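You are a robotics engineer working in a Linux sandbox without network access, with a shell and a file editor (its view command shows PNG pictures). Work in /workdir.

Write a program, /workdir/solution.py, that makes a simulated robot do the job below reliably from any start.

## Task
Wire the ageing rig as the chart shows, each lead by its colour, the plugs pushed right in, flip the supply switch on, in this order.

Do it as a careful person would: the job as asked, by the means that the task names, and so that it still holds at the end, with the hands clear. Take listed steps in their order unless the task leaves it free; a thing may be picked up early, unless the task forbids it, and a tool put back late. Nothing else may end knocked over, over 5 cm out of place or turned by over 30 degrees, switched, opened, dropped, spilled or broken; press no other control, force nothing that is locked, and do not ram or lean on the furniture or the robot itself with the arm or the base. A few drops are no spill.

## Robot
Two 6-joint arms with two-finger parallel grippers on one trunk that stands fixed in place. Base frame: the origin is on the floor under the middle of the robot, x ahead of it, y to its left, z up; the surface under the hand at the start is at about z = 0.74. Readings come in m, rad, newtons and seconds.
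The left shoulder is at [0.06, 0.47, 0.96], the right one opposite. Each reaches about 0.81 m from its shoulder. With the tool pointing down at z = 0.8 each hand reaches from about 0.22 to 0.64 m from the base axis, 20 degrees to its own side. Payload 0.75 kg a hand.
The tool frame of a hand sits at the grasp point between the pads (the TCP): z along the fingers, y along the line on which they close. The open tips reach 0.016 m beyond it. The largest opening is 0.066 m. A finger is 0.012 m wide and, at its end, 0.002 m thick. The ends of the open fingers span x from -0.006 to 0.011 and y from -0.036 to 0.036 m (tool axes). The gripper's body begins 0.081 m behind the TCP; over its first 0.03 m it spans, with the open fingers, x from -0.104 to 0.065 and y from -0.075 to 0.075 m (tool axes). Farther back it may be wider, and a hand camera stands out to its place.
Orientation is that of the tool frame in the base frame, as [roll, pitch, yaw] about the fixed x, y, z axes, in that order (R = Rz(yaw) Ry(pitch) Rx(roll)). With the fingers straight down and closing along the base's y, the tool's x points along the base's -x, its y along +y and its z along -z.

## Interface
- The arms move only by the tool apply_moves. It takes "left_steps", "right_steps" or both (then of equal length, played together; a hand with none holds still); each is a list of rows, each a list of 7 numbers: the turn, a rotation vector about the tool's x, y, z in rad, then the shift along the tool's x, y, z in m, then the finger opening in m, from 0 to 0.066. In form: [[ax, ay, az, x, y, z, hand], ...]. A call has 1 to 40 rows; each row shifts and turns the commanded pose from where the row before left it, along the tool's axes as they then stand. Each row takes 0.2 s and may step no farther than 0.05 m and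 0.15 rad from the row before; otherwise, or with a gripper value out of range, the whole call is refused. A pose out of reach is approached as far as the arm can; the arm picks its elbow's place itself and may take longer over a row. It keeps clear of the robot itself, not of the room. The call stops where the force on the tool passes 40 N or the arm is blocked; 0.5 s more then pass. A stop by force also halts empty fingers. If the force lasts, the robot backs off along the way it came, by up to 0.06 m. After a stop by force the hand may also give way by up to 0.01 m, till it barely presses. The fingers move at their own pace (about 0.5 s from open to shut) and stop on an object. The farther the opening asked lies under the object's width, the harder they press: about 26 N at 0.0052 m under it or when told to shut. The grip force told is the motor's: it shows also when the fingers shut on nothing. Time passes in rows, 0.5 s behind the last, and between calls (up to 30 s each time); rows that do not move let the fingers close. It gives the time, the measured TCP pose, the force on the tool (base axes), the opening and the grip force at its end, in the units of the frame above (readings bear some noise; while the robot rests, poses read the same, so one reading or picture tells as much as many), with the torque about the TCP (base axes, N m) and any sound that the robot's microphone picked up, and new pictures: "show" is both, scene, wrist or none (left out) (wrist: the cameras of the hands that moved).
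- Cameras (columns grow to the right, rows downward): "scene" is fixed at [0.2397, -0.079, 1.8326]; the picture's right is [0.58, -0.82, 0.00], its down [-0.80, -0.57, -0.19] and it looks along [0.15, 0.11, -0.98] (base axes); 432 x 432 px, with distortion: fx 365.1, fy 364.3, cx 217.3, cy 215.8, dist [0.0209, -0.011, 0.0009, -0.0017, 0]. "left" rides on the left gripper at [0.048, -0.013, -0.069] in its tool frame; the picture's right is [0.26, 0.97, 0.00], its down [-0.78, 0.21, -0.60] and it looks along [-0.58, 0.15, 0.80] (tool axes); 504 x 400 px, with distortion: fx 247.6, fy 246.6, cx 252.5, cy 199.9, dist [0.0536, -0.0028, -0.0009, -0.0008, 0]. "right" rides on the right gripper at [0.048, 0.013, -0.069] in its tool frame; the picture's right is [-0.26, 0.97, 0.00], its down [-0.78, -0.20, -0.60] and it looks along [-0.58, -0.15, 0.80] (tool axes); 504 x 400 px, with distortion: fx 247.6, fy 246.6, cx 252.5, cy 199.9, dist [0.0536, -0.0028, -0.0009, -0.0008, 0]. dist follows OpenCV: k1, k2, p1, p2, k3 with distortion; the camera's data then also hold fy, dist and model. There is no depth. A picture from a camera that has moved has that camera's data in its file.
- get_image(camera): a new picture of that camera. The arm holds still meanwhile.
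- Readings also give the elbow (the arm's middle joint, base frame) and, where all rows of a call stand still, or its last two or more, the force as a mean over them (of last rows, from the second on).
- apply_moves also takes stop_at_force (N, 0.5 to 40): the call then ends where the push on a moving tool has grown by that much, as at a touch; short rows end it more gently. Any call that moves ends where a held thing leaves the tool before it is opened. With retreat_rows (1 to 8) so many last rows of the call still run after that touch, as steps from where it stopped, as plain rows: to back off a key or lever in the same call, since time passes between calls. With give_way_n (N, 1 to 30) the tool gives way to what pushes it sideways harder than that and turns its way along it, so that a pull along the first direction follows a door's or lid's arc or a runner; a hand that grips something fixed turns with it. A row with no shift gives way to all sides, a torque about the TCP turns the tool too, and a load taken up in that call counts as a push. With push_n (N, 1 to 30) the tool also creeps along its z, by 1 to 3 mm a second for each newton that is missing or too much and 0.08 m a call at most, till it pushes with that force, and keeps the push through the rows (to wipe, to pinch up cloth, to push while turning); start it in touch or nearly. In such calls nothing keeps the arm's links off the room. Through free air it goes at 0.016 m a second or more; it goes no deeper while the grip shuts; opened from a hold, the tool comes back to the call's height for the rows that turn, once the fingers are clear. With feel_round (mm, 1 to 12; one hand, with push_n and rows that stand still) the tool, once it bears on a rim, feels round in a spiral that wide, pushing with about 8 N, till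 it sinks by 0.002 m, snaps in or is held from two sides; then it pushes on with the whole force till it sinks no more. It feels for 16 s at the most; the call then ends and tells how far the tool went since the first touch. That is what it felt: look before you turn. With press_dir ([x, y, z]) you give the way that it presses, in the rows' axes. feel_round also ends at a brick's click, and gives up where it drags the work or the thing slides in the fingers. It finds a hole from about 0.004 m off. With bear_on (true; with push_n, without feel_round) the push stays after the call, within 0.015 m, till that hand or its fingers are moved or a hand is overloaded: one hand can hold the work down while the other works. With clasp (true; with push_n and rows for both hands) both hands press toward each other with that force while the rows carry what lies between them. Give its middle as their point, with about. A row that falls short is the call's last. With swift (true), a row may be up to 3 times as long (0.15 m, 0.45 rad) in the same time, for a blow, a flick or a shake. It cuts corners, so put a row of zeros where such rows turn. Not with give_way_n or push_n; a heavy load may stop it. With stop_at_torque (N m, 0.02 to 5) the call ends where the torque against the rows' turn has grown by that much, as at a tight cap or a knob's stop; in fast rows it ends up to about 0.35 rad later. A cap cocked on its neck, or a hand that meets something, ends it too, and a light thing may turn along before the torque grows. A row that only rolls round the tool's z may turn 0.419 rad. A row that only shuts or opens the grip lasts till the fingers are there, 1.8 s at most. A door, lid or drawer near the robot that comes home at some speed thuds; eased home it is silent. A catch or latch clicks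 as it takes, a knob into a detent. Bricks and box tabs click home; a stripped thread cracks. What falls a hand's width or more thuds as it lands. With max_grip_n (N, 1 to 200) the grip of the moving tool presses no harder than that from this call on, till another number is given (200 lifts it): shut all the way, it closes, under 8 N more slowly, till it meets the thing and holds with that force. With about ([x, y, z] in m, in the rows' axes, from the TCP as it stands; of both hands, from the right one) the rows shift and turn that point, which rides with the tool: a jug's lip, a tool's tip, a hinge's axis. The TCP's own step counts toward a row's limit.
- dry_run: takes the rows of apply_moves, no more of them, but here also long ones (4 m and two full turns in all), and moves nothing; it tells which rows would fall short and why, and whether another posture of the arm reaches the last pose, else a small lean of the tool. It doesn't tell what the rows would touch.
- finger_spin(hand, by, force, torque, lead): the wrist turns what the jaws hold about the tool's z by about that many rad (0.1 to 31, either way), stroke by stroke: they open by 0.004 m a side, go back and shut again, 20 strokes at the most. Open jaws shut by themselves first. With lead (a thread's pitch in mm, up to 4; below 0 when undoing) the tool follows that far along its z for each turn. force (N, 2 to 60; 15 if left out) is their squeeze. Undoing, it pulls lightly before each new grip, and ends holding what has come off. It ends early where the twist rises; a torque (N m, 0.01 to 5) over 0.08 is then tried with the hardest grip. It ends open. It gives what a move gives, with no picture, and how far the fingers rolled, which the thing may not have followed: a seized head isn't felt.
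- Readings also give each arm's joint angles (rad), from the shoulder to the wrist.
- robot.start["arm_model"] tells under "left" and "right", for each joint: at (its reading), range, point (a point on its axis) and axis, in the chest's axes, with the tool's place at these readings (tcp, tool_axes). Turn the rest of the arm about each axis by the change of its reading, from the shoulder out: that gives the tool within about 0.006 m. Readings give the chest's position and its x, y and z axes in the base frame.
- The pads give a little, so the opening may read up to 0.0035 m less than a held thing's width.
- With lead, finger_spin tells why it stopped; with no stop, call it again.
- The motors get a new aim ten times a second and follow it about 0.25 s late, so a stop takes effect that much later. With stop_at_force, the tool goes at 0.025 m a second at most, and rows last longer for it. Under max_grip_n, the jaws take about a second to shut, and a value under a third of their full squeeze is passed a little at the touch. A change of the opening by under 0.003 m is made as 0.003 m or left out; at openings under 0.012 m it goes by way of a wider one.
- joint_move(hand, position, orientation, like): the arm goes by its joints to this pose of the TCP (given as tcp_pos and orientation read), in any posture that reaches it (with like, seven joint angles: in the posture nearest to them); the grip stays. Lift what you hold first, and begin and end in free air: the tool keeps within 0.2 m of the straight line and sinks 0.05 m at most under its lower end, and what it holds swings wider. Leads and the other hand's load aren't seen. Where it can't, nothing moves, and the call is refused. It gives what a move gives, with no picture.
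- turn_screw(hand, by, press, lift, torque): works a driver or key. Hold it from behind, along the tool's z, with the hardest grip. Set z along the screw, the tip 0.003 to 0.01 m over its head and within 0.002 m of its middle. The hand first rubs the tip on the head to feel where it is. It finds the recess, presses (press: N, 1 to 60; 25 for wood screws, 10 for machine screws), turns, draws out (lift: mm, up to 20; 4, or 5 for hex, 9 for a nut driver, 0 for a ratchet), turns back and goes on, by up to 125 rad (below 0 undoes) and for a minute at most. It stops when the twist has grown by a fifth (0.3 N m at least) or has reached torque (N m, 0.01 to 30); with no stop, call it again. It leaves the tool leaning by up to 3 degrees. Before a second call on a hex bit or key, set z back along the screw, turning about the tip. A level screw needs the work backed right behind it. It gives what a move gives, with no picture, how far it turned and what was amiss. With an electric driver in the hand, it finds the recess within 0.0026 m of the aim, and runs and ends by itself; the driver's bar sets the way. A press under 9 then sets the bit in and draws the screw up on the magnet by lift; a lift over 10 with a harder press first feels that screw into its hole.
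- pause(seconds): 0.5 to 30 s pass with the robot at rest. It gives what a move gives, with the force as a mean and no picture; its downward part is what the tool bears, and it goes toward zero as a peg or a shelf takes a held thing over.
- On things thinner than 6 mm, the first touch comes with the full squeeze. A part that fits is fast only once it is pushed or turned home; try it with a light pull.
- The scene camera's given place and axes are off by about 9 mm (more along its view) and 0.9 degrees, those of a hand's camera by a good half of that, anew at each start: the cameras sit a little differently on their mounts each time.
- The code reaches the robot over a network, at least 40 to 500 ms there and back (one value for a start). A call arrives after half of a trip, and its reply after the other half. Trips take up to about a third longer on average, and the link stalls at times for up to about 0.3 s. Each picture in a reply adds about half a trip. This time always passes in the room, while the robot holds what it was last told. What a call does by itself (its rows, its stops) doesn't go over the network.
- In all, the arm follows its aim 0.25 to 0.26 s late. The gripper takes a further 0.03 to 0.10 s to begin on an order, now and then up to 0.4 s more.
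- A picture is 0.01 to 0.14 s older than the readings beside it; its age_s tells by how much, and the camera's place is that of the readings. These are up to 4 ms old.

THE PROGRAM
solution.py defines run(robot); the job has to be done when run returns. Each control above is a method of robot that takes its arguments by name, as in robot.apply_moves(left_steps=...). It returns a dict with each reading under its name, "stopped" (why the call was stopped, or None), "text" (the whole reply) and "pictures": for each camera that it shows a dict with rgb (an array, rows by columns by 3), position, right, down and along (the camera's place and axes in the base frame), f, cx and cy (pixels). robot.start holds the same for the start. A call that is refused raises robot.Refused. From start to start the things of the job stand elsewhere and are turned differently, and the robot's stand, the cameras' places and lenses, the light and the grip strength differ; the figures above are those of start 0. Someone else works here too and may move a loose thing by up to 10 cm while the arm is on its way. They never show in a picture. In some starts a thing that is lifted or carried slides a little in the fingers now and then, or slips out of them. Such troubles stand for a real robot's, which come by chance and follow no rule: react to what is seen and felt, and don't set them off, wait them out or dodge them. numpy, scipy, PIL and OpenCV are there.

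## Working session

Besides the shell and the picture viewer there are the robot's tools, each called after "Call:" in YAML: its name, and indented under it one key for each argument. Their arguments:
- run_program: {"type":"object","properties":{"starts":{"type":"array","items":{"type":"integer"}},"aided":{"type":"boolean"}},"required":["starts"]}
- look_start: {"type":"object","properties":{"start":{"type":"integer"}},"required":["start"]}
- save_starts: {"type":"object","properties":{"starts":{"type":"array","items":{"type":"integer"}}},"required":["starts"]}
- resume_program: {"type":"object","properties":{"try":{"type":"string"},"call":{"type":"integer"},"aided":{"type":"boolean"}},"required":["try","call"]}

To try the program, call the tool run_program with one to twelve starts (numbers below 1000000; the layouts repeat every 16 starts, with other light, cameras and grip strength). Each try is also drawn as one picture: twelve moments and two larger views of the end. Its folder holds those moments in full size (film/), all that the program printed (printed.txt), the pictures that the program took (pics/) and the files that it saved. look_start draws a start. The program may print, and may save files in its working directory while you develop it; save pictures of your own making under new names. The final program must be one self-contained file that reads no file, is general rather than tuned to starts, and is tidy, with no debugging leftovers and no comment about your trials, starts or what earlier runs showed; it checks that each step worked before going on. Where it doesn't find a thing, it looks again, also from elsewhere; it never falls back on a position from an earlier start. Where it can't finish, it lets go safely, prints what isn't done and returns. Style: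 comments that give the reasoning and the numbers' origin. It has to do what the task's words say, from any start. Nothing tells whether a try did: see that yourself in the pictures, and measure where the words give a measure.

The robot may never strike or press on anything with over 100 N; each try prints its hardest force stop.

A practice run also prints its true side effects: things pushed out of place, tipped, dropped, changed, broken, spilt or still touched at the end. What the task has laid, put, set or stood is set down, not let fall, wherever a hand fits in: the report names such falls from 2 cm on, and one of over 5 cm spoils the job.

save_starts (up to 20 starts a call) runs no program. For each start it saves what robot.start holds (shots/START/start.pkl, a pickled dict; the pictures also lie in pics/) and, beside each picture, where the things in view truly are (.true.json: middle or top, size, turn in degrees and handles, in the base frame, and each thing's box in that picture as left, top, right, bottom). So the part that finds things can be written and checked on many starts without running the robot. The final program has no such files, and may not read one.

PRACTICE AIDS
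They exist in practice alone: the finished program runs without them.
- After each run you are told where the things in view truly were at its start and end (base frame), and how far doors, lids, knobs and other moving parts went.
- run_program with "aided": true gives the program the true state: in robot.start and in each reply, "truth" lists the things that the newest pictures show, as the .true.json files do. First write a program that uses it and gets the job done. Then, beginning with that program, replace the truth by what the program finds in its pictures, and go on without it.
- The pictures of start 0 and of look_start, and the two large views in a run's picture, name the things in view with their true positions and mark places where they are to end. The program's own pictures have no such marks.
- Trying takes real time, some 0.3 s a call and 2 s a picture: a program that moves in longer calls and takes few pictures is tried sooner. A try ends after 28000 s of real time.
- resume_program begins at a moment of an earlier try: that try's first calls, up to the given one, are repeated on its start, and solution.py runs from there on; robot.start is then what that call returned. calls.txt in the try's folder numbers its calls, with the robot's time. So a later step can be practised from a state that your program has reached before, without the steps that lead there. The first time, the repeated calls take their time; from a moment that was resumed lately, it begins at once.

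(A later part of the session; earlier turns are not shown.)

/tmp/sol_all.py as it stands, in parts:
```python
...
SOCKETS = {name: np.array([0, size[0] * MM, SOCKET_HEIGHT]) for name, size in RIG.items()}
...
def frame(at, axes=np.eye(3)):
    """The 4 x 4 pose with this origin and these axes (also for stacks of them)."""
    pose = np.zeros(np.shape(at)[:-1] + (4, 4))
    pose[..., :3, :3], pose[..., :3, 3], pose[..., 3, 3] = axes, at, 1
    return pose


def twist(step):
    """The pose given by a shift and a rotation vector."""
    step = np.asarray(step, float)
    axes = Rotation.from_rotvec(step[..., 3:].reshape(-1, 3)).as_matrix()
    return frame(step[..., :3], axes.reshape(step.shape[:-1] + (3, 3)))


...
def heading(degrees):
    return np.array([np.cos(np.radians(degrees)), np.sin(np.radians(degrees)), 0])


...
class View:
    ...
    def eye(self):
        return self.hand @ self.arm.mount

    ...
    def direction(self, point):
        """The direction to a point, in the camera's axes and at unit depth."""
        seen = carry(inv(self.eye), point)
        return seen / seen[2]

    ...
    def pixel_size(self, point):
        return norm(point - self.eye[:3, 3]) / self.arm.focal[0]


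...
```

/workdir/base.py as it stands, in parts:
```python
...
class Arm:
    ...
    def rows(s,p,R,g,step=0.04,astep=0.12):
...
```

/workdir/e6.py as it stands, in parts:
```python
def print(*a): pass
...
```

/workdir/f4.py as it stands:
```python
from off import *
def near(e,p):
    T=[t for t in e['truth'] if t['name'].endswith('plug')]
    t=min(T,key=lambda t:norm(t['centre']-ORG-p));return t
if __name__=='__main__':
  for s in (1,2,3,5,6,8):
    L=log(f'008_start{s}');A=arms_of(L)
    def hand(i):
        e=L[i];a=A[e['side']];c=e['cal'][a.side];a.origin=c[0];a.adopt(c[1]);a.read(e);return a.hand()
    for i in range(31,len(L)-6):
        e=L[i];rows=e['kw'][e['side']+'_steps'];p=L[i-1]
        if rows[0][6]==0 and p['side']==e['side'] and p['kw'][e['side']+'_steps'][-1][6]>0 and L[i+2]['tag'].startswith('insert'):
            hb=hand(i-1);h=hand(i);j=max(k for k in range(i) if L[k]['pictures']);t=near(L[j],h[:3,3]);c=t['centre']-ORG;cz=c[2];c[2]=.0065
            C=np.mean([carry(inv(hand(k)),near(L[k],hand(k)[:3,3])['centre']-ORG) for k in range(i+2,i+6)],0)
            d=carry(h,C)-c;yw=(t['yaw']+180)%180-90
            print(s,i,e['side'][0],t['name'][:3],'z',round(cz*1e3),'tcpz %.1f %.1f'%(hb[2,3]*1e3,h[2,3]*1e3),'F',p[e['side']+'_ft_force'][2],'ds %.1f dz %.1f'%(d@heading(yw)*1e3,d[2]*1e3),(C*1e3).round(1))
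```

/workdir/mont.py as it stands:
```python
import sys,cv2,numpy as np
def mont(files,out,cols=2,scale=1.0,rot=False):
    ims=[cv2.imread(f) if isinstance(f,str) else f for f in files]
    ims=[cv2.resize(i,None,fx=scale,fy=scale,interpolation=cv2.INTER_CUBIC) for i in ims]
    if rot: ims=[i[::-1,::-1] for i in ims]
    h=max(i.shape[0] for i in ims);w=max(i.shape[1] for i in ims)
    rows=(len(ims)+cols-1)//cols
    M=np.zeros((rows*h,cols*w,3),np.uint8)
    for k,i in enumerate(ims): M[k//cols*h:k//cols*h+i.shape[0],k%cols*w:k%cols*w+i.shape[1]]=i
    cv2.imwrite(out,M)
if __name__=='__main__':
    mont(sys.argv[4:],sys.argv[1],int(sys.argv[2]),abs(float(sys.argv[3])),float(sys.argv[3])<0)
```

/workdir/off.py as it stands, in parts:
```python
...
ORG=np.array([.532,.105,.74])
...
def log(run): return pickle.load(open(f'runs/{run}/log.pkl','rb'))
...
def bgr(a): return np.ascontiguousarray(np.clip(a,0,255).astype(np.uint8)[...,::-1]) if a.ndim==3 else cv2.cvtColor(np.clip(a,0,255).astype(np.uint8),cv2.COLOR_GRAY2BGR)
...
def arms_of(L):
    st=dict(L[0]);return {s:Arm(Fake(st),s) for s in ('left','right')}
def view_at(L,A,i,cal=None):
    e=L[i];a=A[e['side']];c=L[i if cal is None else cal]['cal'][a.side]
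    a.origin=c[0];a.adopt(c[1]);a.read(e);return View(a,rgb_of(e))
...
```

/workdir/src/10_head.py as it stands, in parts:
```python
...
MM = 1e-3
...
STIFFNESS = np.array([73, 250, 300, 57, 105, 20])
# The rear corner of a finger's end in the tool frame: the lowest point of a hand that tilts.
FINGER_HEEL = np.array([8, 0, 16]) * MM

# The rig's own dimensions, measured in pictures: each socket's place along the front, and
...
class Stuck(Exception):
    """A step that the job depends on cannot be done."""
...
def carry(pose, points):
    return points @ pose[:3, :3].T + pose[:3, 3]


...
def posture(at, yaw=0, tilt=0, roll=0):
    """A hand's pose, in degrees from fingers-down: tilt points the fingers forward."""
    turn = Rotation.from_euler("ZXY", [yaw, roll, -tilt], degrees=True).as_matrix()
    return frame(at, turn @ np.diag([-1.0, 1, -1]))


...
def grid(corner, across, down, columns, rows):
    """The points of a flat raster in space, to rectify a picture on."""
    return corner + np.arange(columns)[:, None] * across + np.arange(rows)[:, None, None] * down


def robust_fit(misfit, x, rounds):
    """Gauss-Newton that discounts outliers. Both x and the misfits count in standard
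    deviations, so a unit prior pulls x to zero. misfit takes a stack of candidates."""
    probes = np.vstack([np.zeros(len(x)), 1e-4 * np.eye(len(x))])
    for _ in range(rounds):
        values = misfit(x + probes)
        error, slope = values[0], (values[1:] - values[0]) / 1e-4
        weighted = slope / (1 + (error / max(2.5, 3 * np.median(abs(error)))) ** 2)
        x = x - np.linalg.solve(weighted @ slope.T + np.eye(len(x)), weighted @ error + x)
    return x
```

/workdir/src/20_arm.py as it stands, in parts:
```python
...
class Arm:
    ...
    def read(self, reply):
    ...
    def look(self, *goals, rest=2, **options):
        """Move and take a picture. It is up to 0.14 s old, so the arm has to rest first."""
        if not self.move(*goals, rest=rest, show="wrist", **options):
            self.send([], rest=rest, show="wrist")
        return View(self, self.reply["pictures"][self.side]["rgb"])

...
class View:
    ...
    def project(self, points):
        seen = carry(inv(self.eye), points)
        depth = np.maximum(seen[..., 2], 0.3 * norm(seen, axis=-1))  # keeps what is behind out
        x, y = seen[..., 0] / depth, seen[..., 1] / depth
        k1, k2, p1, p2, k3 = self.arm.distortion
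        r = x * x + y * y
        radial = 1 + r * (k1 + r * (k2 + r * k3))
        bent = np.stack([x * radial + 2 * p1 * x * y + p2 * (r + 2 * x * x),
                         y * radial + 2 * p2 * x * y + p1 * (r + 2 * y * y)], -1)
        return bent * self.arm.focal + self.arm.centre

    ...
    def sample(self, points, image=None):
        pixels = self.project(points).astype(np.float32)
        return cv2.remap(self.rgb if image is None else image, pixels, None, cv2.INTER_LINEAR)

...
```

```bash
cd /workdir; python3 - <<'E'
import re
s=open('src/20_arm.py').read()
s=s.replace("""        depth = np.maximum(seen[..., 2], 0.3 * norm(seen, axis=-1))  # keeps what is behind out
""","""        depth = np.maximum(seen[..., 2], 0.1 * norm(seen, axis=-1))  # keeps what is behind out
""").replace("""        r = x * x + y * y
""","""        r = np.minimum(x * x + y * y, 2)  # the lens model ends at the picture's corners
""")
s=s.rstrip()+'''

    def covered(self, corners, margin=3):
        """The pixels that a convex solid covers, with a margin in pixels."""
        mask = np.zeros(self.rgb.shape[:2], np.uint8)
        cv2.fillConvexPoly(mask, cv2.convexHull(self.project(corners).round().astype(np.int32)), 1)
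        return grown(mask, margin)

    def finger(self, sign):
        return carry(self.hand, (FINGER + self.opening / 2 * Y) * [1, sign, 1])


'''
open('src/20_arm.py','w').write(s)
s=open('src/10_head.py').read()
s=s.replace('''# The rear corner of a finger's end in the tool frame: the lowest point of a hand that tilts.
FINGER_HEEL = np.array([8, 0, 16]) * MM
''','''# The corners of a shut finger in the tool frame, measured in the hand camera's pictures.
# The heel is the lowest point of a hand that tilts.
FINGER = MM * np.array([[8, 0, 16], [-2, 0, 16], [8, 2, 16], [-2, 2, 16],
                        [31, 0, -52], [-16, 0, -52], [31, 27, -52], [-16, 27, -52]])
FINGER_HEEL = FINGER[0]
''').replace('''def robust_fit(''','''def block(*ranges):
    """The corners of a block, from its ranges in mm along x, y and z."""
    return MM * np.array(list(itertools.product(*ranges)))


def grown(mask, margin):
    return cv2.dilate(mask.astype(np.uint8), np.ones((2 * margin + 1,) * 2, np.uint8)) > 0


def robust_fit(''')
open('src/10_head.py','w').write(s)
E
cat > src/40_see.py <<'E'
# ---------------------------------------------------------------- colours and the chart

# Each lead's tint as tint() gives it against the grey table, measured in pictures.
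TINTS = {"red": 0.85 * np.exp(0.05j), "yellow": 1.1 * np.exp(0.91j),
         "green": 0.5 * np.exp(2.27j), "blue": 0.72 * np.exp(-2.51j)}
COLOURS = [*TINTS, "white"]


def tint(rgb, neutral):
    """Hue and strength of colour as one complex number, free of the light's cast and of
    shading. Adding 10 keeps the grain of dark pixels colourless."""
    return np.log((rgb + 10) / (neutral + 10)) @ np.exp(2j * np.pi * np.arange(3) / 3)


def colour_index(tints, least):
    """Each pixel's place in COLOURS, or -1 where it has under this share of a lead's tint."""
    ratios = tints[..., None] / np.array(list(TINTS.values()))
    matches = (ratios.real > least) & (abs(np.angle(ratios)) < 0.4)  # red and yellow lie 0.86 apart
    return np.where(matches.any(axis=-1), matches.argmax(axis=-1), -1)


def chart_votes(view):
    """Orders in which eight thin coloured lines cross a line through the picture. In the chart
    that happens only under the row of terminals 1 to 4 and A to D."""
    wall = view.sample(grid(np.array([0.15, 0.15, 0.45]), -MM * Y, -MM * Z, 600, 380))
    paper = cv2.morphologyEx(cv2.blur(wall, (3, 3)), cv2.MORPH_CLOSE, np.ones((1, 15), np.uint8))
    lines = colour_index(tint(cv2.blur(wall, (1, 3)), paper), 0.25)
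    columns, votes = np.arange(600), Counter()
    for row, slope in itertools.product(range(380), np.linspace(-0.2, 0.2, 17)):
        scan = lines[np.clip(row + slope * (columns - 300), 0, 379).astype(int), columns]
        order = [index for index, run in itertools.groupby(scan.tolist()) if index >= 0 and len(list(run)) > 1]
        if sorted(order[:4]) == sorted(order[4:]) == [0, 1, 2, 3]:
            votes[tuple(order)] += 1
    return votes


def read_chart(arm):
    """The colour that belongs in each socket. Two views have to agree on it."""
    readings = Counter()
    for y, height, yaw, tilt in ((-65, 330, -20, 58), (-45, 330, -15, 62), (-45, 290, -25, 45),
                                 (-25, 330, -35, 60), (-65, 290, -5, 55), (-45, 360, -20, 68)):
        votes = chart_votes(arm.look(posture(MM * np.array([-112, y, height]), yaw, tilt)))
        for order, count in votes.most_common(1):
            readings[order] += count >= 3
            if readings[order] == 2:
                # The one lead that is left over joins the two sockets that are left over.
                return {"OUT": "white", "IN": "white", **{name: COLOURS[k] for name, k in zip("1234ABCD", order)}}
    raise Stuck("the chart could not be read")


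E
cat > f5.py <<'E'
from off import *
for s in (1,2,3,5,6,8):
  L=log(f'008_start{s}');A=arms_of(L)
  for i in (12,13,27):
    v=view_at(L,A,i);t=time.time()
    print(s,i,chart_votes(v).most_common(3),round(time.time()-t,2))
E
python3 f5.py
```

```text
1 12 [((0, 1, 3, 2, 1, 0, 2, 3), 49), ((2, 0, 1, 3, 2, 1, 0, 3), 1)] 0.19
1 13 [((0, 1, 3, 2, 1, 0, 2, 3), 77)] 0.15
1 27 [((0, 1, 3, 2, 1, 0, 2, 3), 66), ((3, 0, 1, 2, 1, 0, 2, 3), 1)] 0.17
2 12 [((0, 1, 3, 2, 1, 0, 2, 3), 71), ((2, 0, 1, 3, 2, 1, 0, 3), 1)] 0.18
2 13 [((0, 1, 3, 2, 1, 0, 2, 3), 67)] 0.14
2 27 [((0, 1, 3, 2, 1, 0, 2, 3), 78)] 0.14
3 12 [] 0.16
3 13 [((0, 1, 3, 2, 1, 0, 2, 3), 66)] 0.17
3 27 [((0, 1, 3, 2, 1, 0, 2, 3), 59), ((2, 0, 1, 3, 1, 0, 2, 3), 4), ((2, 0, 1, 3, 2, 1, 0, 3), 2)] 0.16
5 12 [((0, 1, 3, 2, 1, 0, 2, 3), 68), ((2, 0, 1, 3, 2, 1, 0, 3), 1)] 0.15
5 13 [((0, 1, 3, 2, 1, 0, 2, 3), 70), ((3, 0, 1, 2, 1, 0, 2, 3), 1)] 0.15
5 27 [((0, 1, 3, 2, 1, 0, 2, 3), 72)] 0.17
6 12 [] 0.17
6 13 [((0, 1, 3, 2, 1, 0, 2, 3), 74)] 0.15
6 27 [((0, 1, 3, 2, 1, 0, 2, 3), 80)] 0.17
8 12 [] 0.16
8 13 [((0, 1, 3, 2, 1, 0, 2, 3), 71)] 0.14
8 27 [((0, 1, 3, 2, 1, 0, 2, 3), 72)] 0.16
```

```bash
cd /workdir; sed -i 's/readings\[order\] += count >= 3/readings[order] += count >= 20  # slanting lines through the tangle give a few stray votes/' src/40_see.py
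cat > src/50_leads.py <<'E'
# ---------------------------------------------------------------- finding the leads

def lathed(*profile):
    """Points on a solid of revolution about x, from pairs of x and radius in mm."""
    return MM * np.array([[x, radius * np.cos(angle), radius * np.sin(angle)]
                          for x, radius in profile for angle in np.radians(range(0, 360, 10))])


# A plug, measured in pictures. Its frame sits in the middle of its body, with x along the pin.
PLUG_RADIUS, SHOULDER, PIN_LENGTH, CABLE_RADIUS = 6.5 * MM, 14 * MM, 10 * MM, 2 * MM
BODY = lathed((14, 5.5), (12.5, 6.5), (-10.2, 6.5), (-13.7, 5.3))
SLEEVE = lathed((-13.7, 4), (-23.7, 2.7))
# The supply, the dimmer and the lamps' box.
BOXES = [block((0, 84), span, (0, 72)) for span in ((81, 190), (-215, 35), (-500, -260))]
# What a pixel shows if it isn't a lead.
BARE, HIDDEN = len(COLOURS), len(COLOURS) + 1


def lying(at, degrees):
    """A plug that lies flat on the table."""
    return twist([at[0], at[1], PLUG_RADIUS, 0, 0, np.radians(degrees)])


def seated(socket):
    return frame(SOCKETS[socket] - SHOULDER * X)


def bearing(direction):
    return np.degrees(np.arctan2(direction[1], direction[0]))


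class LeadView:
    """A view with each pixel sorted as part of a lead, bare or hidden."""

    def __init__(self, view, neutral=None):
        self.view, rgb = view, cv2.GaussianBlur(view.rgb, (0, 0), 0.7)
        fingers = view.covered(view.finger(1)) | view.covered(view.finger(-1))
        boxes = [view.covered(box) for box in BOXES]
        table = ~(fingers | np.any(boxes, axis=0))
        self.neutral = np.median(rgb[table], axis=0) if neutral is None else neutral
        self.tints = tint(rgb, self.neutral)
        self.brightness = ((rgb + 10) / (self.neutral + 10)).mean(axis=2)

        # White shows as 1.45 to 1.8 times the brightness of the table around it.
        grey = table & (abs(self.tints) < 0.15)
        around = cv2.medianBlur(np.where(grey, 100 * self.brightness, 100).clip(1, 255).astype(np.uint8), 71) / 100
        index = np.where(grey & (self.brightness > 1.2 * around), COLOURS.index("white"), colour_index(self.tints, 0.45))
        self.labels = np.where(index < 0, BARE, index).astype(np.uint8)
        self.labels[fingers | boxes[1] & (index == COLOURS.index("blue"))] = HIDDEN

    def label(self, points, labels=None):
        return cv2.remap(self.labels if labels is None else labels, self.view.project(points).astype(np.float32),
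                         None, cv2.INTER_NEAREST, borderValue=HIDDEN)

    def amount(self, colour):
        """How much each pixel looks like this lead: about 1 on it and 0 beside it."""
        if colour == "white":
            return (np.log(self.brightness) / np.log(1.5) - 2 * abs(self.tints)).astype(np.float32)
        ratio = self.tints / TINTS[colour]
        return np.clip(ratio.real - abs(ratio.imag), 0, 1.1).astype(np.float32)


def outline(view, plug):
    """Points of a plug's visible outline, one a mm, with outward steps of 1 mm in the picture."""
    per_mm = MM / view.pixel_size(plug[:3, 3])
    near_finger = view.covered(view.finger(-view.arm.sign), 1)
    points, steps = [], []
    for part, other in ((BODY, SLEEVE), (SLEEVE, BODY)):
        pixels = view.project(carry(plug, part)).astype(np.float32)
        ring = cv2.convexHull(pixels, returnPoints=False)[:, 0]
        ring = np.r_[ring, ring[0]]
        edges = np.diff(pixels[ring], axis=0)
        run = np.r_[0, np.cumsum(norm(edges, axis=1))]
        hidden = near_finger | view.covered(carry(plug, other), 0)
        for place in np.interp(np.arange(0, run[-1] - 0.01, per_mm), run, range(len(run))):
            k = int(place)
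            point = part[ring[k]] + (place - k) * (part[ring[k + 1]] - part[ring[k]])
            column, row = (pixels[ring[k]] + (place - k) * edges[k]).round().astype(int)
            if 0 <= row < hidden.shape[0] and 0 <= column < hidden.shape[1] and not hidden[row, column]:
                points.append(point)
                steps.append(edges[k, ::-1] * [1, -1] * per_mm / norm(edges[k]))
    return np.reshape(points, (-1, 3)), np.reshape(steps, (-1, 2))


def fit_plug(sights, colour, plug, spread):
    """The pose near a guess at which the plug's outline lies best on the edges of its colour,
    and the mean contrast along it. spread is how far the guess may be off: mm along the
    plug's axes, then degrees about them. The search narrows a cloud of candidates."""
    spread = np.r_[MM * np.array(spread[:3]), np.radians(spread[3:])]
    amounts = [sight.amount(colour) for sight in sights]
    random, middle, scatter = np.random.default_rng(0), np.zeros(6), np.eye(6)
    for reach in np.geomspace(2.5, 0.6, 12):
        tries = middle + random.normal(size=(300, 6)) @ np.linalg.cholesky(scatter).T
        poses, contrasts = plug @ twist(tries * spread), [np.zeros((300, 1))]
        for sight, amount in zip(sights, amounts):
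            points, steps = outline(sight.view, plug @ twist(middle * spread))
            if len(points):
                pixels = sight.view.project(points @ poses[:, :3, :3].mT + poses[:, None, :3, 3])
                inner, outer = (cv2.remap(amount, (pixels + way * reach * steps).astype(np.float32), None,
                                          cv2.INTER_LINEAR, borderMode=cv2.BORDER_REPLICATE) for way in (-1, 1))
                contrasts.append(np.tanh(inner - outer))
        contrasts = np.hstack(contrasts)
        best = np.argsort((tries ** 2).sum(axis=1) / 2 - contrasts.sum(axis=1))[:25]
        middle, scatter = tries[best].mean(axis=0), np.cov(tries[best].T) + 0.2 * scatter
    return plug @ twist(middle * spread), contrasts[best].mean()


def plug_patterns(degrees):
    """A plug from above on a 1 mm raster: its body, the start of its cable, and the places
    beside and before it that its colour leaves free."""
    offsets = grid(-30 * (X + Y), Y, X, 61, 61)
    along, aside = offsets @ heading(degrees), abs(offsets @ heading(degrees + 90))
    body = (abs(along) < 12) & (aside > 2) & (aside < 5.5)
    tail = (along < -14) & (along > -29) & (aside < 1.5)
    free = (abs(along) < 14) & (abs(aside - 10) < 1.5) | (abs(along - 21) < 4) & (aside < 6)
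    return [(part / part.sum()).astype(np.float32) for part in (body, tail, free)]


class Survey:
    """What some views from above show of the table around a spot."""

    def __init__(self, views, spot, taken):
        self.sights, self.spot = [LeadView(view) for view in views], spot * [1, 1, 0]
        self.raster = grid(self.spot + [-0.17, -0.2, PLUG_RADIUS], MM * Y, MM * X, 400, 340)
        self.maps = []
        for sight in self.sights:
            labels = sight.labels.copy()
            for socket in taken:
                labels[sight.view.covered(carry(seated(socket), np.r_[BODY, SLEEVE]), 1)] = HIDDEN
            self.maps.append(sight.label(self.raster, labels))
        self.maps = np.array(self.maps)

    def plugs(self, colour):
        """The loose plugs of a colour, the plainest first."""
        own = (self.maps == COLOURS.index(colour)).sum(axis=0)
        bare = (self.maps == BARE).sum(axis=0)
        # Where other things hide the table in every view, the colour is as likely as not.
        share = ((own + 0.1) / (own + bare + 0.2)).astype(np.float32)
        headings = np.arange(-180, 180, 10)
        scores = np.array([cv2.filter2D(share, -1, 0.7 * body + 0.3 * tail - free)
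                           for body, tail, free in map(plug_patterns, headings)])
        score, found = scores.max(axis=0), []
        for _ in range(3):
            place = np.unravel_index(score.argmax(), score.shape)
            if score[place] < 0.45:
                break
            guess = lying(self.raster[place], headings[scores[:, place[0], place[1]].argmax()])
            plug, contrast = fit_plug(self.sights, colour, guess, (2, 2, 2, 0, 5, 8))
            found.append((plug, contrast, score[place]))
            score[norm(self.raster - self.raster[place], axis=2) < 20 * MM] = 0
        return found


E
cat > f6.py <<'E'
from off import *
PAL=np.array([[0,0,255],[0,220,255],[0,200,0],[255,60,0],[255,255,255],[110,110,110],[0,0,0]],np.uint8)
def tp(t):
    y=(t['yaw']+180)%180-90
    return t['centre']-ORG+.7*MM*heading(y),y
if __name__=='__main__':
  ims=[]
  for s in (1,2,3,5,6,8):
    L=log(f'008_start{s}');A=arms_of(L)
    for I,y in (((14,15),.03),((28,29),-.3)):
      t0=time.time()
      S=Survey([view_at(L,A,i) for i in I],np.array([-.15,y,0]),[])
      ims+=[PAL[k.labels][::-1,::-1] for k in S.sights]
      T=[t for i in I for t in L[i]['truth'] if t['name'].endswith('plug')]
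      for c in COLOURS:
        for p,k,sc in S.plugs(c):
            t=min(T,key=lambda t:norm(tp(t)[0]-p[:3,3]));q,yw=tp(t)
            print(s,I[0],c,t['name'][:3],'%.2f %.2f'%(sc,k),((p[:3,3]-q)*1e3).round(1),'z %.1f yaw %.1f pitch %.1f'%(p[2,3]*1e3,bearing(p[:3,0])-yw,np.degrees(p[2,0])),t['tilt'])
  print(time.time()-t0)
  mont(ims,'v/a.png',6,.62)
E
python3 f6.py
```

```text
1 14 yellow yel 0.84 0.23 [ 2.1  0.1 -0. ] z 6.0 yaw 1.9 pitch -1.5 90
1 14 yellow yel 0.83 0.24 [ 2.   0.2 -0.3] z 5.7 yaw 0.7 pitch -2.2 90
1 14 yellow yel 0.59 0.11 [-15.5   4.    1.7] z 7.7 yaw 193.3 pitch -0.6 90
1 14 white whi 0.74 0.22 [2.2 0.7 0. ] z 6.0 yaw 4.1 pitch -8.8 90
1 14 white whi 0.67 0.27 [2.5 0.2 0.4] z 6.4 yaw 0.7 pitch -5.1 90
1 14 white whi 0.53 0.14 [-15.2   6.9   2.7] z 8.7 yaw 175.1 pitch -1.4 90
1 28 red red 0.85 0.25 [ 1.7 -0.2  0.5] z 6.5 yaw -0.2 pitch -0.7 90
1 28 red red 0.83 0.13 [ 1.1 -0.7  0.2] z 6.2 yaw 0.2 pitch -2.3 90
1 28 red red 0.59 0.15 [-11.6  -1.7   1.4] z 7.4 yaw -166.7 pitch -0.5 90
1 28 green gre 0.82 0.11 [ 2.5 -0.3 -0.6] z 5.4 yaw 0.1 pitch -1.8 90
1 28 green gre 0.76 0.10 [-137.3  -19.4   -0.2] z 5.8 yaw -5.4 pitch 0.4 90
1 28 green gre 0.73 0.09 [ 2.5 -1.9 -1. ] z 5.0 yaw -1.5 pitch -3.8 90
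1 28 blue blu 0.82 0.23 [ 1.8  0.5 -0.1] z 5.9 yaw 0.1 pitch -2.8 90
1 28 blue blu 0.59 0.12 [-14.    7.6   2.2] z 8.2 yaw 167.6 pitch -2.2 90
1 28 blue blu 0.53 0.10 [-93.8  32.    0.7] z 6.7 yaw 11.0 pitch -0.2 90
2 14 yellow yel 0.89 0.22 [ 1.8  1.  -0.1] z 5.9 yaw 0.9 pitch -1.7 90
2 14 yellow yel 0.83 0.25 [1.4 0.4 0. ] z 6.0 yaw 0.7 pitch -1.7 90
2 14 yellow yel 0.64 0.14 [-9.9  8.4  1.3] z 7.3 yaw 167.9 pitch -0.5 90
2 14 blue blu 0.82 0.25 [ 1.3 -0.3 -0.1] z 5.9 yaw -0.8 pitch -2.0 90
2 14 blue blu 0.61 0.20 [-7.9 -6.2  0.8] z 6.8 yaw -166.1 pitch 2.2 90
2 14 blue blu 0.46 0.10 [-77.8 -31.    0.3] z 6.3 yaw 10.4 pitch 0.8 90
2 14 white whi 0.80 0.25 [3.5 1.5 0.4] z 6.4 yaw 2.4 pitch -8.4 90
2 14 white whi 0.65 0.13 [-17.3   0.7   0.5] z 6.5 yaw 169.7 pitch -4.0 90
2 14 white whi 0.57 0.21 [1.6 0.7 0.4] z 6.4 yaw 1.8 pitch -2.9 90
2 28 red red 0.89 0.28 [ 2.6 -0.9 -0.2] z 5.8 yaw 1.0 pitch -2.7 90
2 28 red red 0.83 0.30 [ 2.4 -0.9 -0.5] z 5.5 yaw 1.1 pitch -3.3 90
2 28 red red 0.70 0.20 [-9.3 -0.2  1.6] z 7.6 yaw 169.6 pitch -0.5 90
2 28 green gre 0.88 0.27 [ 0.7  0.2 -0.6] z 6.4 yaw 0.8 pitch -4.2 90
2 28 green gre 0.82 0.14 [ 1.9 -0.5 -0.1] z 5.9 yaw 0.5 pitch -3.4 90
2 28 green gre 0.62 0.18 [-10.3   3.3   0.6] z 7.6 yaw 169.5 pitch -1.7 90
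2 28 blue blu 0.80 0.30 [ 1.6 -1.  -0.5] z 5.5 yaw -0.1 pitch -2.3 90
2 28 blue blu 0.59 0.15 [-15.3  -6.3   0.9] z 6.9 yaw -194.7 pitch 0.2 90
2 28 blue blu 0.52 0.10 [-176.2  -77.4    0.5] z 6.5 yaw -33.3 pitch 1.1 90
3 14 red blu 0.47 0.10 [-91.6  59.4   0.3] z 6.3 yaw 186.5 pitch 0.7 90
3 14 red yel 0.45 0.00 [ 2.4 -1.8  0.5] z 6.5 yaw 2.3 pitch 0.6 90
3 14 yellow yel 0.91 0.25 [ 1.   0.5 -0.1] z 5.9 yaw 1.0 pitch -1.4 90
3 14 yellow yel 0.81 0.27 [ 0.9  1.3 -0.2] z 5.8 yaw 1.4 pitch -2.4 90
3 14 yellow yel 0.66 0.15 [-11.5   1.2   1.4] z 7.4 yaw -168.6 pitch -2.4 90
3 14 green yel 0.45 0.00 [1.3 0.1 0.5] z 6.5 yaw 1.0 pitch 0.0 90
3 14 blue blu 0.64 0.30 [ 1.4 -0.2 -0.3] z 5.7 yaw -1.3 pitch -4.0 90
3 14 blue yel 0.47 0.11 [-147.7  -49.2   -5.6] z 0.4 yaw 12.2 pitch 5.2 90
3 14 blue yel 0.45 0.00 [1.3 0.1 0.5] z 6.5 yaw 1.0 pitch 0.0 90
3 14 white whi 0.72 0.20 [ 2.4  1.1 -0.6] z 5.4 yaw 2.3 pitch -6.3 90
3 14 white whi 0.70 0.23 [1.1 0.6 1.8] z 7.8 yaw -0.3 pitch -12.4 90
3 14 white whi 0.50 0.11 [-20.8   1.   -0.4] z 5.6 yaw -186.9 pitch 5.7 90
3 28 red red 0.83 0.30 [ 2.6 -0.6 -0.9] z 5.1 yaw 0.3 pitch -2.8 90
3 28 red red 0.82 0.31 [ 4.1 -0.  -1.5] z 4.5 yaw 1.0 pitch -3.1 90
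3 28 red red 0.64 0.18 [-11.8   2.5   2.9] z 8.9 yaw 169.4 pitch -2.4 90
3 28 green gre 0.83 0.14 [ 1.2 -0.2 -0.8] z 5.2 yaw -0.0 pitch -1.6 90
3 28 green gre 0.83 0.12 [ 1.1 -0.8 -0.2] z 5.8 yaw -0.9 pitch -1.0 90
3 28 green gre 0.58 0.06 [-16.8  -9.    0.3] z 6.3 yaw -165.6 pitch -0.1 90
3 28 blue blu 0.83 0.30 [ 1.5  0.8 -0.4] z 5.6 yaw 0.7 pitch -3.6 90
3 28 blue blu 0.61 0.15 [-15.7   2.2   1.3] z 7.3 yaw -165.3 pitch -0.3 90
3 28 blue blu 0.55 0.12 [-95.1  26.3   0.5] z 6.5 yaw 9.9 pitch -0.3 90
5 14 yellow yel 0.83 0.26 [ 1.7 -0.5 -0.4] z 5.6 yaw 0.0 pitch -2.6 90
5 14 yellow yel 0.83 0.25 [ 2.1 -0.5  0.2] z 6.2 yaw 1.4 pitch -1.7 90
5 14 yellow yel 0.60 0.13 [-13.6  -0.3   2.6] z 8.6 yaw -168.3 pitch -1.3 90
5 14 blue blu 0.50 0.11 [-169.7  -13.7    0.1] z 6.1 yaw -182.0 pitch 0.9 90
5 14 blue blu 0.47 0.12 [-107.1  -14.2    1.8] z 7.8 yaw -167.3 pitch 4.7 90
5 14 blue blu 0.47 0.08 [-151.7  -10.4    0.3] z 6.3 yaw 11.3 pitch 0.7 90
5 14 white whi 0.75 0.22 [ 2.6  1.9 -1. ] z 5.0 yaw 1.9 pitch -1.9 90
5 14 white whi 0.62 0.14 [ 4.3  0.7 -2.3] z 3.7 yaw 3.9 pitch -7.7 90
5 14 white whi 0.53 0.21 [-7.2 10.4  0.5] z 6.5 yaw 170.6 pitch 4.8 90
5 28 red red 0.87 0.30 [ 2.4 -0.4 -0.3] z 5.7 yaw -0.3 pitch -2.0 90
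5 28 red red 0.83 0.32 [1.3 0.6 0.2] z 6.2 yaw 0.5 pitch -0.7 90
5 28 red red 0.68 0.18 [-7.5 -6.4  1. ] z 7.0 yaw -166.7 pitch 2.0 90
5 28 green gre 0.83 0.14 [ 1.4 -0.3 -0.8] z 5.2 yaw -0.2 pitch -2.3 90
5 28 green gre 0.83 0.15 [ 1.1 -0.4  0. ] z 6.0 yaw 0.0 pitch 0.0 90
5 28 green gre 0.58 0.08 [-11.3  -7.    0.5] z 6.5 yaw -165.2 pitch 2.9 90
5 28 blue blu 0.83 0.30 [ 2.6  1.5 -1.5] z 4.5 yaw 1.2 pitch -4.0 90
5 28 blue blu 0.82 0.31 [ 2.3  0.3 -0.8] z 5.2 yaw -0.3 pitch -4.2 90
5 28 blue blu 0.63 0.17 [-11.4  -2.6   3. ] z 9.0 yaw -167.9 pitch -2.5 90
6 14 yellow yel 0.83 0.26 [ 2.4  0.7 -0.7] z 5.3 yaw 1.9 pitch -1.9 90
6 14 yellow yel 0.82 0.24 [ 1.9  0.9 -0.3] z 5.7 yaw 0.6 pitch -1.6 90
6 14 yellow yel 0.62 0.13 [-12.3  -3.4   1.9] z 7.9 yaw -167.2 pitch -1.1 90
6 14 blue blu 0.46 0.05 [-59.3 -23.2   0.1] z 6.1 yaw 149.9 pitch -0.2 90
6 14 white whi 0.79 0.25 [1.5 0.8 2.3] z 8.3 yaw 3.4 pitch -7.6 90
6 14 white whi 0.75 0.24 [ 4.6  1.5 -1.6] z 4.4 yaw 8.0 pitch -10.1 90
6 14 white whi 0.53 0.17 [-7.3  3.6  3.5] z 9.5 yaw 176.7 pitch 1.1 90
6 28 red red 0.85 0.33 [ 1.2  1.3 -0.9] z 6.1 yaw -0.4 pitch -3.6 88
6 28 red red 0.80 0.17 [ 1.1  0.5 -1.6] z 5.4 yaw 0.9 pitch 0.5 88
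6 28 red red 0.63 0.16 [-11.4   3.1   1.1] z 8.1 yaw 194.1 pitch -2.5 88
6 28 yellow yel 0.60 0.14 [-152.9  -16.     0.7] z 6.7 yaw -185.6 pitch 0.3 90
6 28 yellow yel 0.52 0.10 [-129.5  -21.5   -0.1] z 5.9 yaw -5.1 pitch 0.2 90
6 28 yellow gre 0.45 0.00 [4.3 1.  0.5] z 6.5 yaw 1.0 pitch 0.0 90
6 28 green gre 0.91 0.30 [ 3.1  0.7 -0.7] z 5.3 yaw -0.5 pitch -1.7 90
6 28 green gre 0.83 0.14 [ 3.5  0.4 -0.6] z 5.4 yaw -0.9 pitch -1.9 90
6 28 green gre 0.66 0.17 [-8.9  2.7  1.1] z 7.1 yaw 168.4 pitch -1.8 90
6 28 blue blu 0.83 0.32 [ 1.7  0.3 -0.7] z 5.3 yaw -0.4 pitch -3.2 90
6 28 blue blu 0.76 0.33 [ 1.9  0.5 -0.7] z 5.3 yaw 0.5 pitch -4.1 90
6 28 blue blu 0.60 0.15 [-13.9  -7.9   1.5] z 7.5 yaw -163.8 pitch -0.6 90
6 28 white gre 0.45 0.12 [ 3.3 13.  -4.1] z 1.9 yaw 1.1 pitch -0.5 90
8 14 yellow yel 0.83 0.23 [ 2.   1.2 -0.1] z 5.9 yaw 0.3 pitch -1.6 90
8 14 yellow yel 0.83 0.21 [0.9 0.9 0.5] z 6.5 yaw 1.3 pitch -1.2 90
8 14 yellow yel 0.58 0.11 [-15.6   8.3   1.4] z 7.4 yaw 167.7 pitch -0.4 90
8 14 blue blu 0.83 0.24 [ 3.   0.4 -1.1] z 4.9 yaw 0.7 pitch -4.1 90
8 14 blue blu 0.61 0.15 [-11.8   4.1   2.9] z 8.9 yaw 191.2 pitch -2.7 90
8 14 blue yel 0.48 0.09 [-118.5  -64.9    0.6] z 6.6 yaw 178.4 pitch -0.1 90
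8 14 white whi 0.74 0.35 [1.9 1.3 0.6] z 6.6 yaw -0.2 pitch -4.5 90
8 14 white whi 0.65 0.16 [-0.1  1.1  5. ] z 11.0 yaw 2.1 pitch -2.6 90
8 14 white whi 0.54 0.21 [-7.8 -1.6  2.1] z 8.1 yaw -187.6 pitch -2.8 90
8 28 red red 0.83 0.26 [ 1.2  0.8 -0.5] z 5.5 yaw -0.5 pitch -1.4 90
8 28 red red 0.83 0.26 [ 2.1  0.2 -1.1] z 4.9 yaw 0.2 pitch -2.6 90
8 28 red red 0.61 0.17 [-11.9   4.2   2.3] z 8.3 yaw 169.0 pitch -2.8 90
8 28 green gre 0.83 0.13 [ 1.1  1.9 -0.5] z 5.5 yaw 0.3 pitch 1.6 90
8 28 green gre 0.82 0.18 [ 1.2  1.9 -1.4] z 4.6 yaw -2.6 pitch -3.2 90
8 28 green gre 0.62 0.09 [-13.5  14.9  -0.7] z 5.3 yaw 161.2 pitch 1.4 90
8 28 blue blu 0.83 0.24 [ 2.4  1.  -0.7] z 5.3 yaw 2.0 pitch -3.3 90
8 28 blue blu 0.82 0.23 [ 3.2  1.4 -1. ] z 5.0 yaw 1.6 pitch -1.8 90
8 28 blue blu 0.58 0.13 [-13.4   4.7   2.2] z 8.2 yaw 193.1 pitch -0.8 90
2.520442485809326
```

View /workdir/v/a.png

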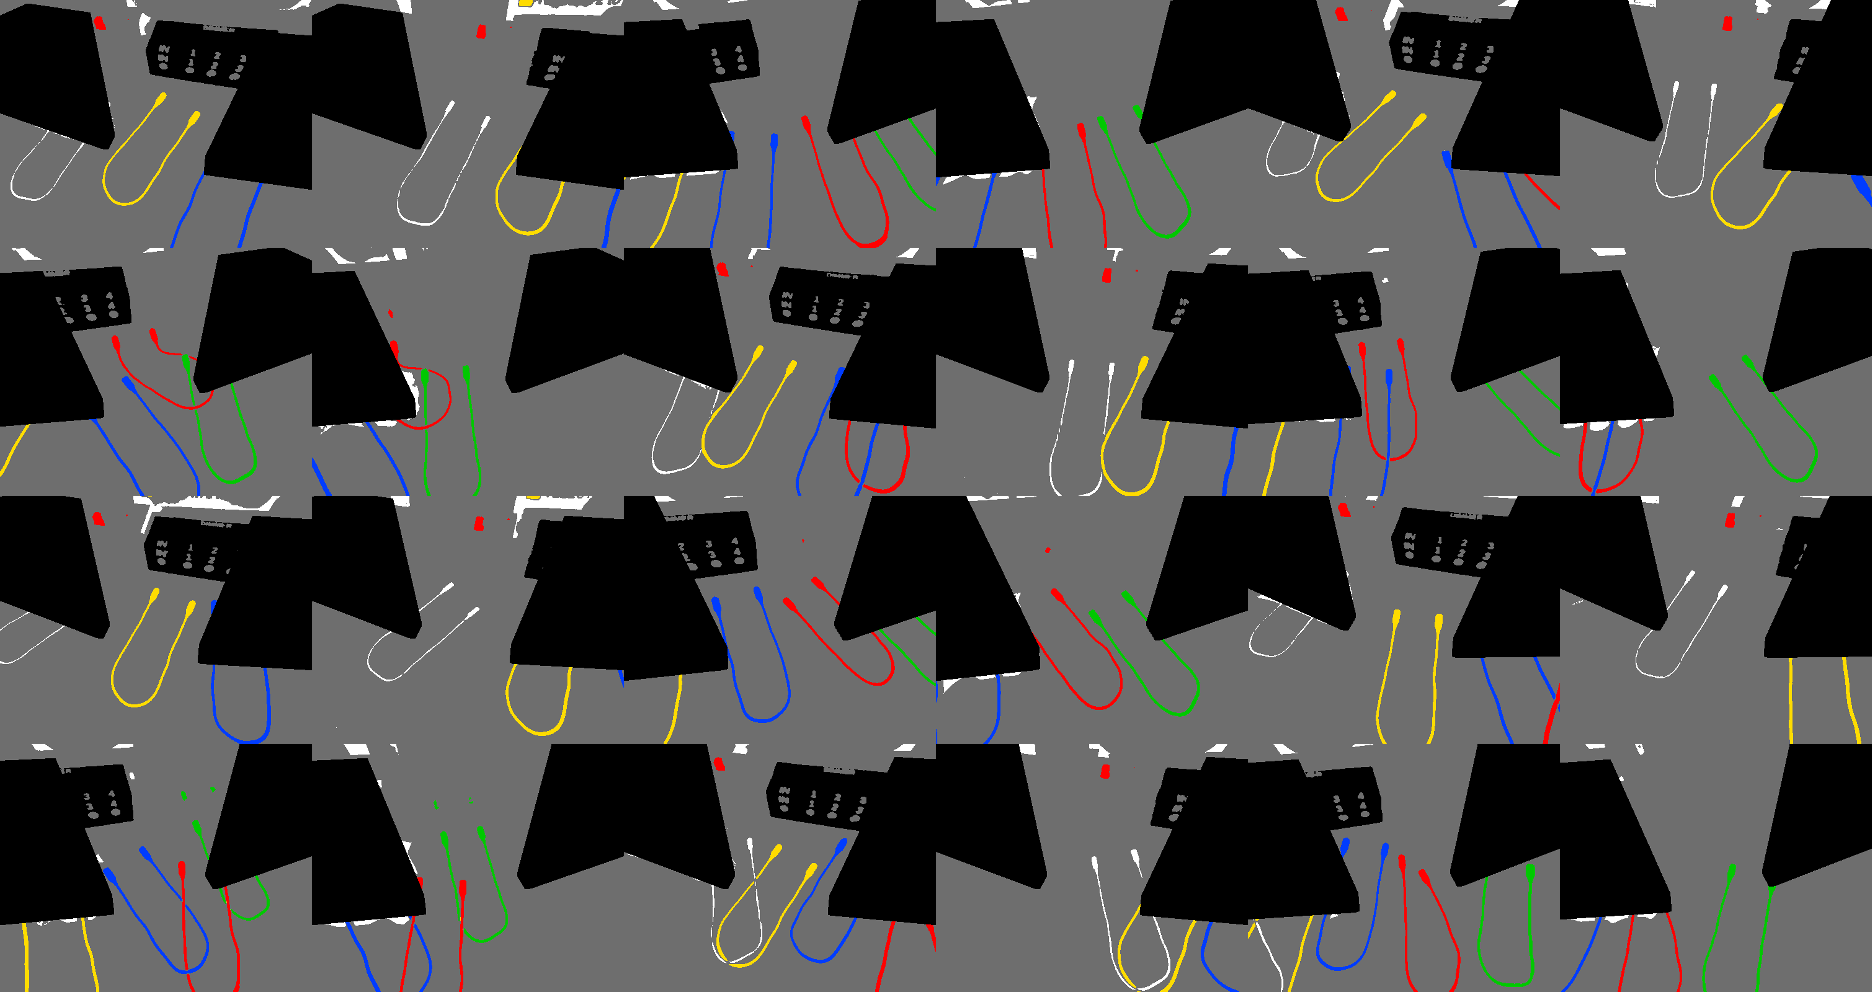

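```bash
cd /workdir; cat > f7.py <<'E'
from off import *
from f4 import near
from f6 import tp
def episodes(s):
    L=log(f'008_start{s}');A=arms_of(L)
    for i in range(31,len(L)-6):
        e=L[i];rows=e['kw'][e['side']+'_steps'];p=L[i-1]
        if rows[0][6]==0 and p['side']==e['side'] and p['kw'][e['side']+'_steps'][-1][6]>0 and L[i+2]['tag'].startswith('insert'):
            yield L,A,i,[k for k in range(i) if L[k]['pictures']][-3:]
def draw(v,plugs,size=40,sc=3):
    c=v.project(plugs[0][:3,3]);r=size*MM/v.pixel_size(plugs[0][:3,3])*.75;k=110/r
    M=np.array([[-k,0,110+k*c[0]],[0,-k,110+k*c[1]]]);im=cv2.warpAffine(bgr(v.rgb),M,(220,220),flags=cv2.INTER_CUBIC)
    for p,col in zip(plugs,((255,0,255),(255,255,0))):
        P,_=outline(v,p)
        for q in v.project(carry(p,P)): cv2.circle(im,tuple((M@np.r_[q,1]).round().astype(int).tolist()),0,col,1)
    return im
if __name__=='__main__':
  ims=[]
  for s in (2,5):
    for L,A,i,J in list(episodes(s))[::2]:
        t=near(L[J[1]],view_at(L,A,J[2]).hand[:3,3]);col=t['name'].split()[0];q,y=tp(t);T=lying(q,y)
        n=None
        for j in J[:2]:
            v=view_at(L,A,j);S=LeadView(v);p,k=fit_plug([S],col,T,(2,2,0,0,0,8));ims.append(draw(v,[T,p]))
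            print(col,(inv(T)@p)[:3,3]*1e3,round(k,2),end=' | ')
        for j in (i+1,i+3):
            v=view_at(L,A,j);S=LeadView(v);q,y=tp(near(L[j],v.hand[:3,3]));T=twist([*q,0,0,np.radians(y)])
            p,k=fit_plug([S],col,T,(1,.5,2,0,3,1));ims.append(draw(v,[T,p]));print(((inv(T)@p)[:3,3]*1e3).round(1),round(k,2),end=' | ')
        print()
  mont(ims,'v/b.png',8,1.1)
E
python3 f7.py
```

```text
green [0.3602 0.5078 0.    ] 0.38 | green [2.0429 0.4511 0.    ] 0.49 | [1.  0.4 1.5] 0.48 | [0.8 0.2 1.6] 0.54 | 
red [1.2384 0.3137 0.    ] 0.43 | red [1.8004 0.4627 0.    ] 0.58 | [0.9 0.5 1.2] 0.53 | [0.8 0.3 1.8] 0.55 | 
blue [ 1.6946 -0.6137  0.    ] 0.3 | blue [ 1.8716 -0.9798  0.    ] 0.37 | [ 0.5 -0.5  2.4] 0.54 | [ 0.9 -0.2  1.5] 0.52 | 
white [1.9451 0.469  0.    ] 0.53 | white [2.4566 0.5396 0.    ] 0.64 | [ 1.9 -0.3  2.7] 0.28 | [ 1.4 -0.2  2.9] 0.3 | 
green [ 1.0723 -0.7103  0.    ] 0.42 | green [ 1.571  -0.3646  0.    ] 0.55 | [1.2 0.3 1.5] 0.55 | [0.9 0.2 0.9] 0.56 | 
red [ 1.5823 -1.3766  0.    ] 0.49 | red [ 2.3009 -1.5739  0.    ] 0.65 | [ 0.4 -0.1  1.4] 0.59 | [0.7 0.2 1. ] 0.55 | 
blue [ 2.4228 -0.2903  0.    ] 0.41 | blue [ 3.9405 -0.8816  0.    ] 0.41 | [ 2.1  0.1 -0.7] 0.36 | [1.7 0.2 2. ] 0.51 | 
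white [0.4066 2.2272 0.    ] 0.57 | white [1.49   1.9306 0.    ] 0.71 | [-0.6  0.7 -0.4] 0.17 | [ 1.8 -0.2  3.1] 0.22 | 
```

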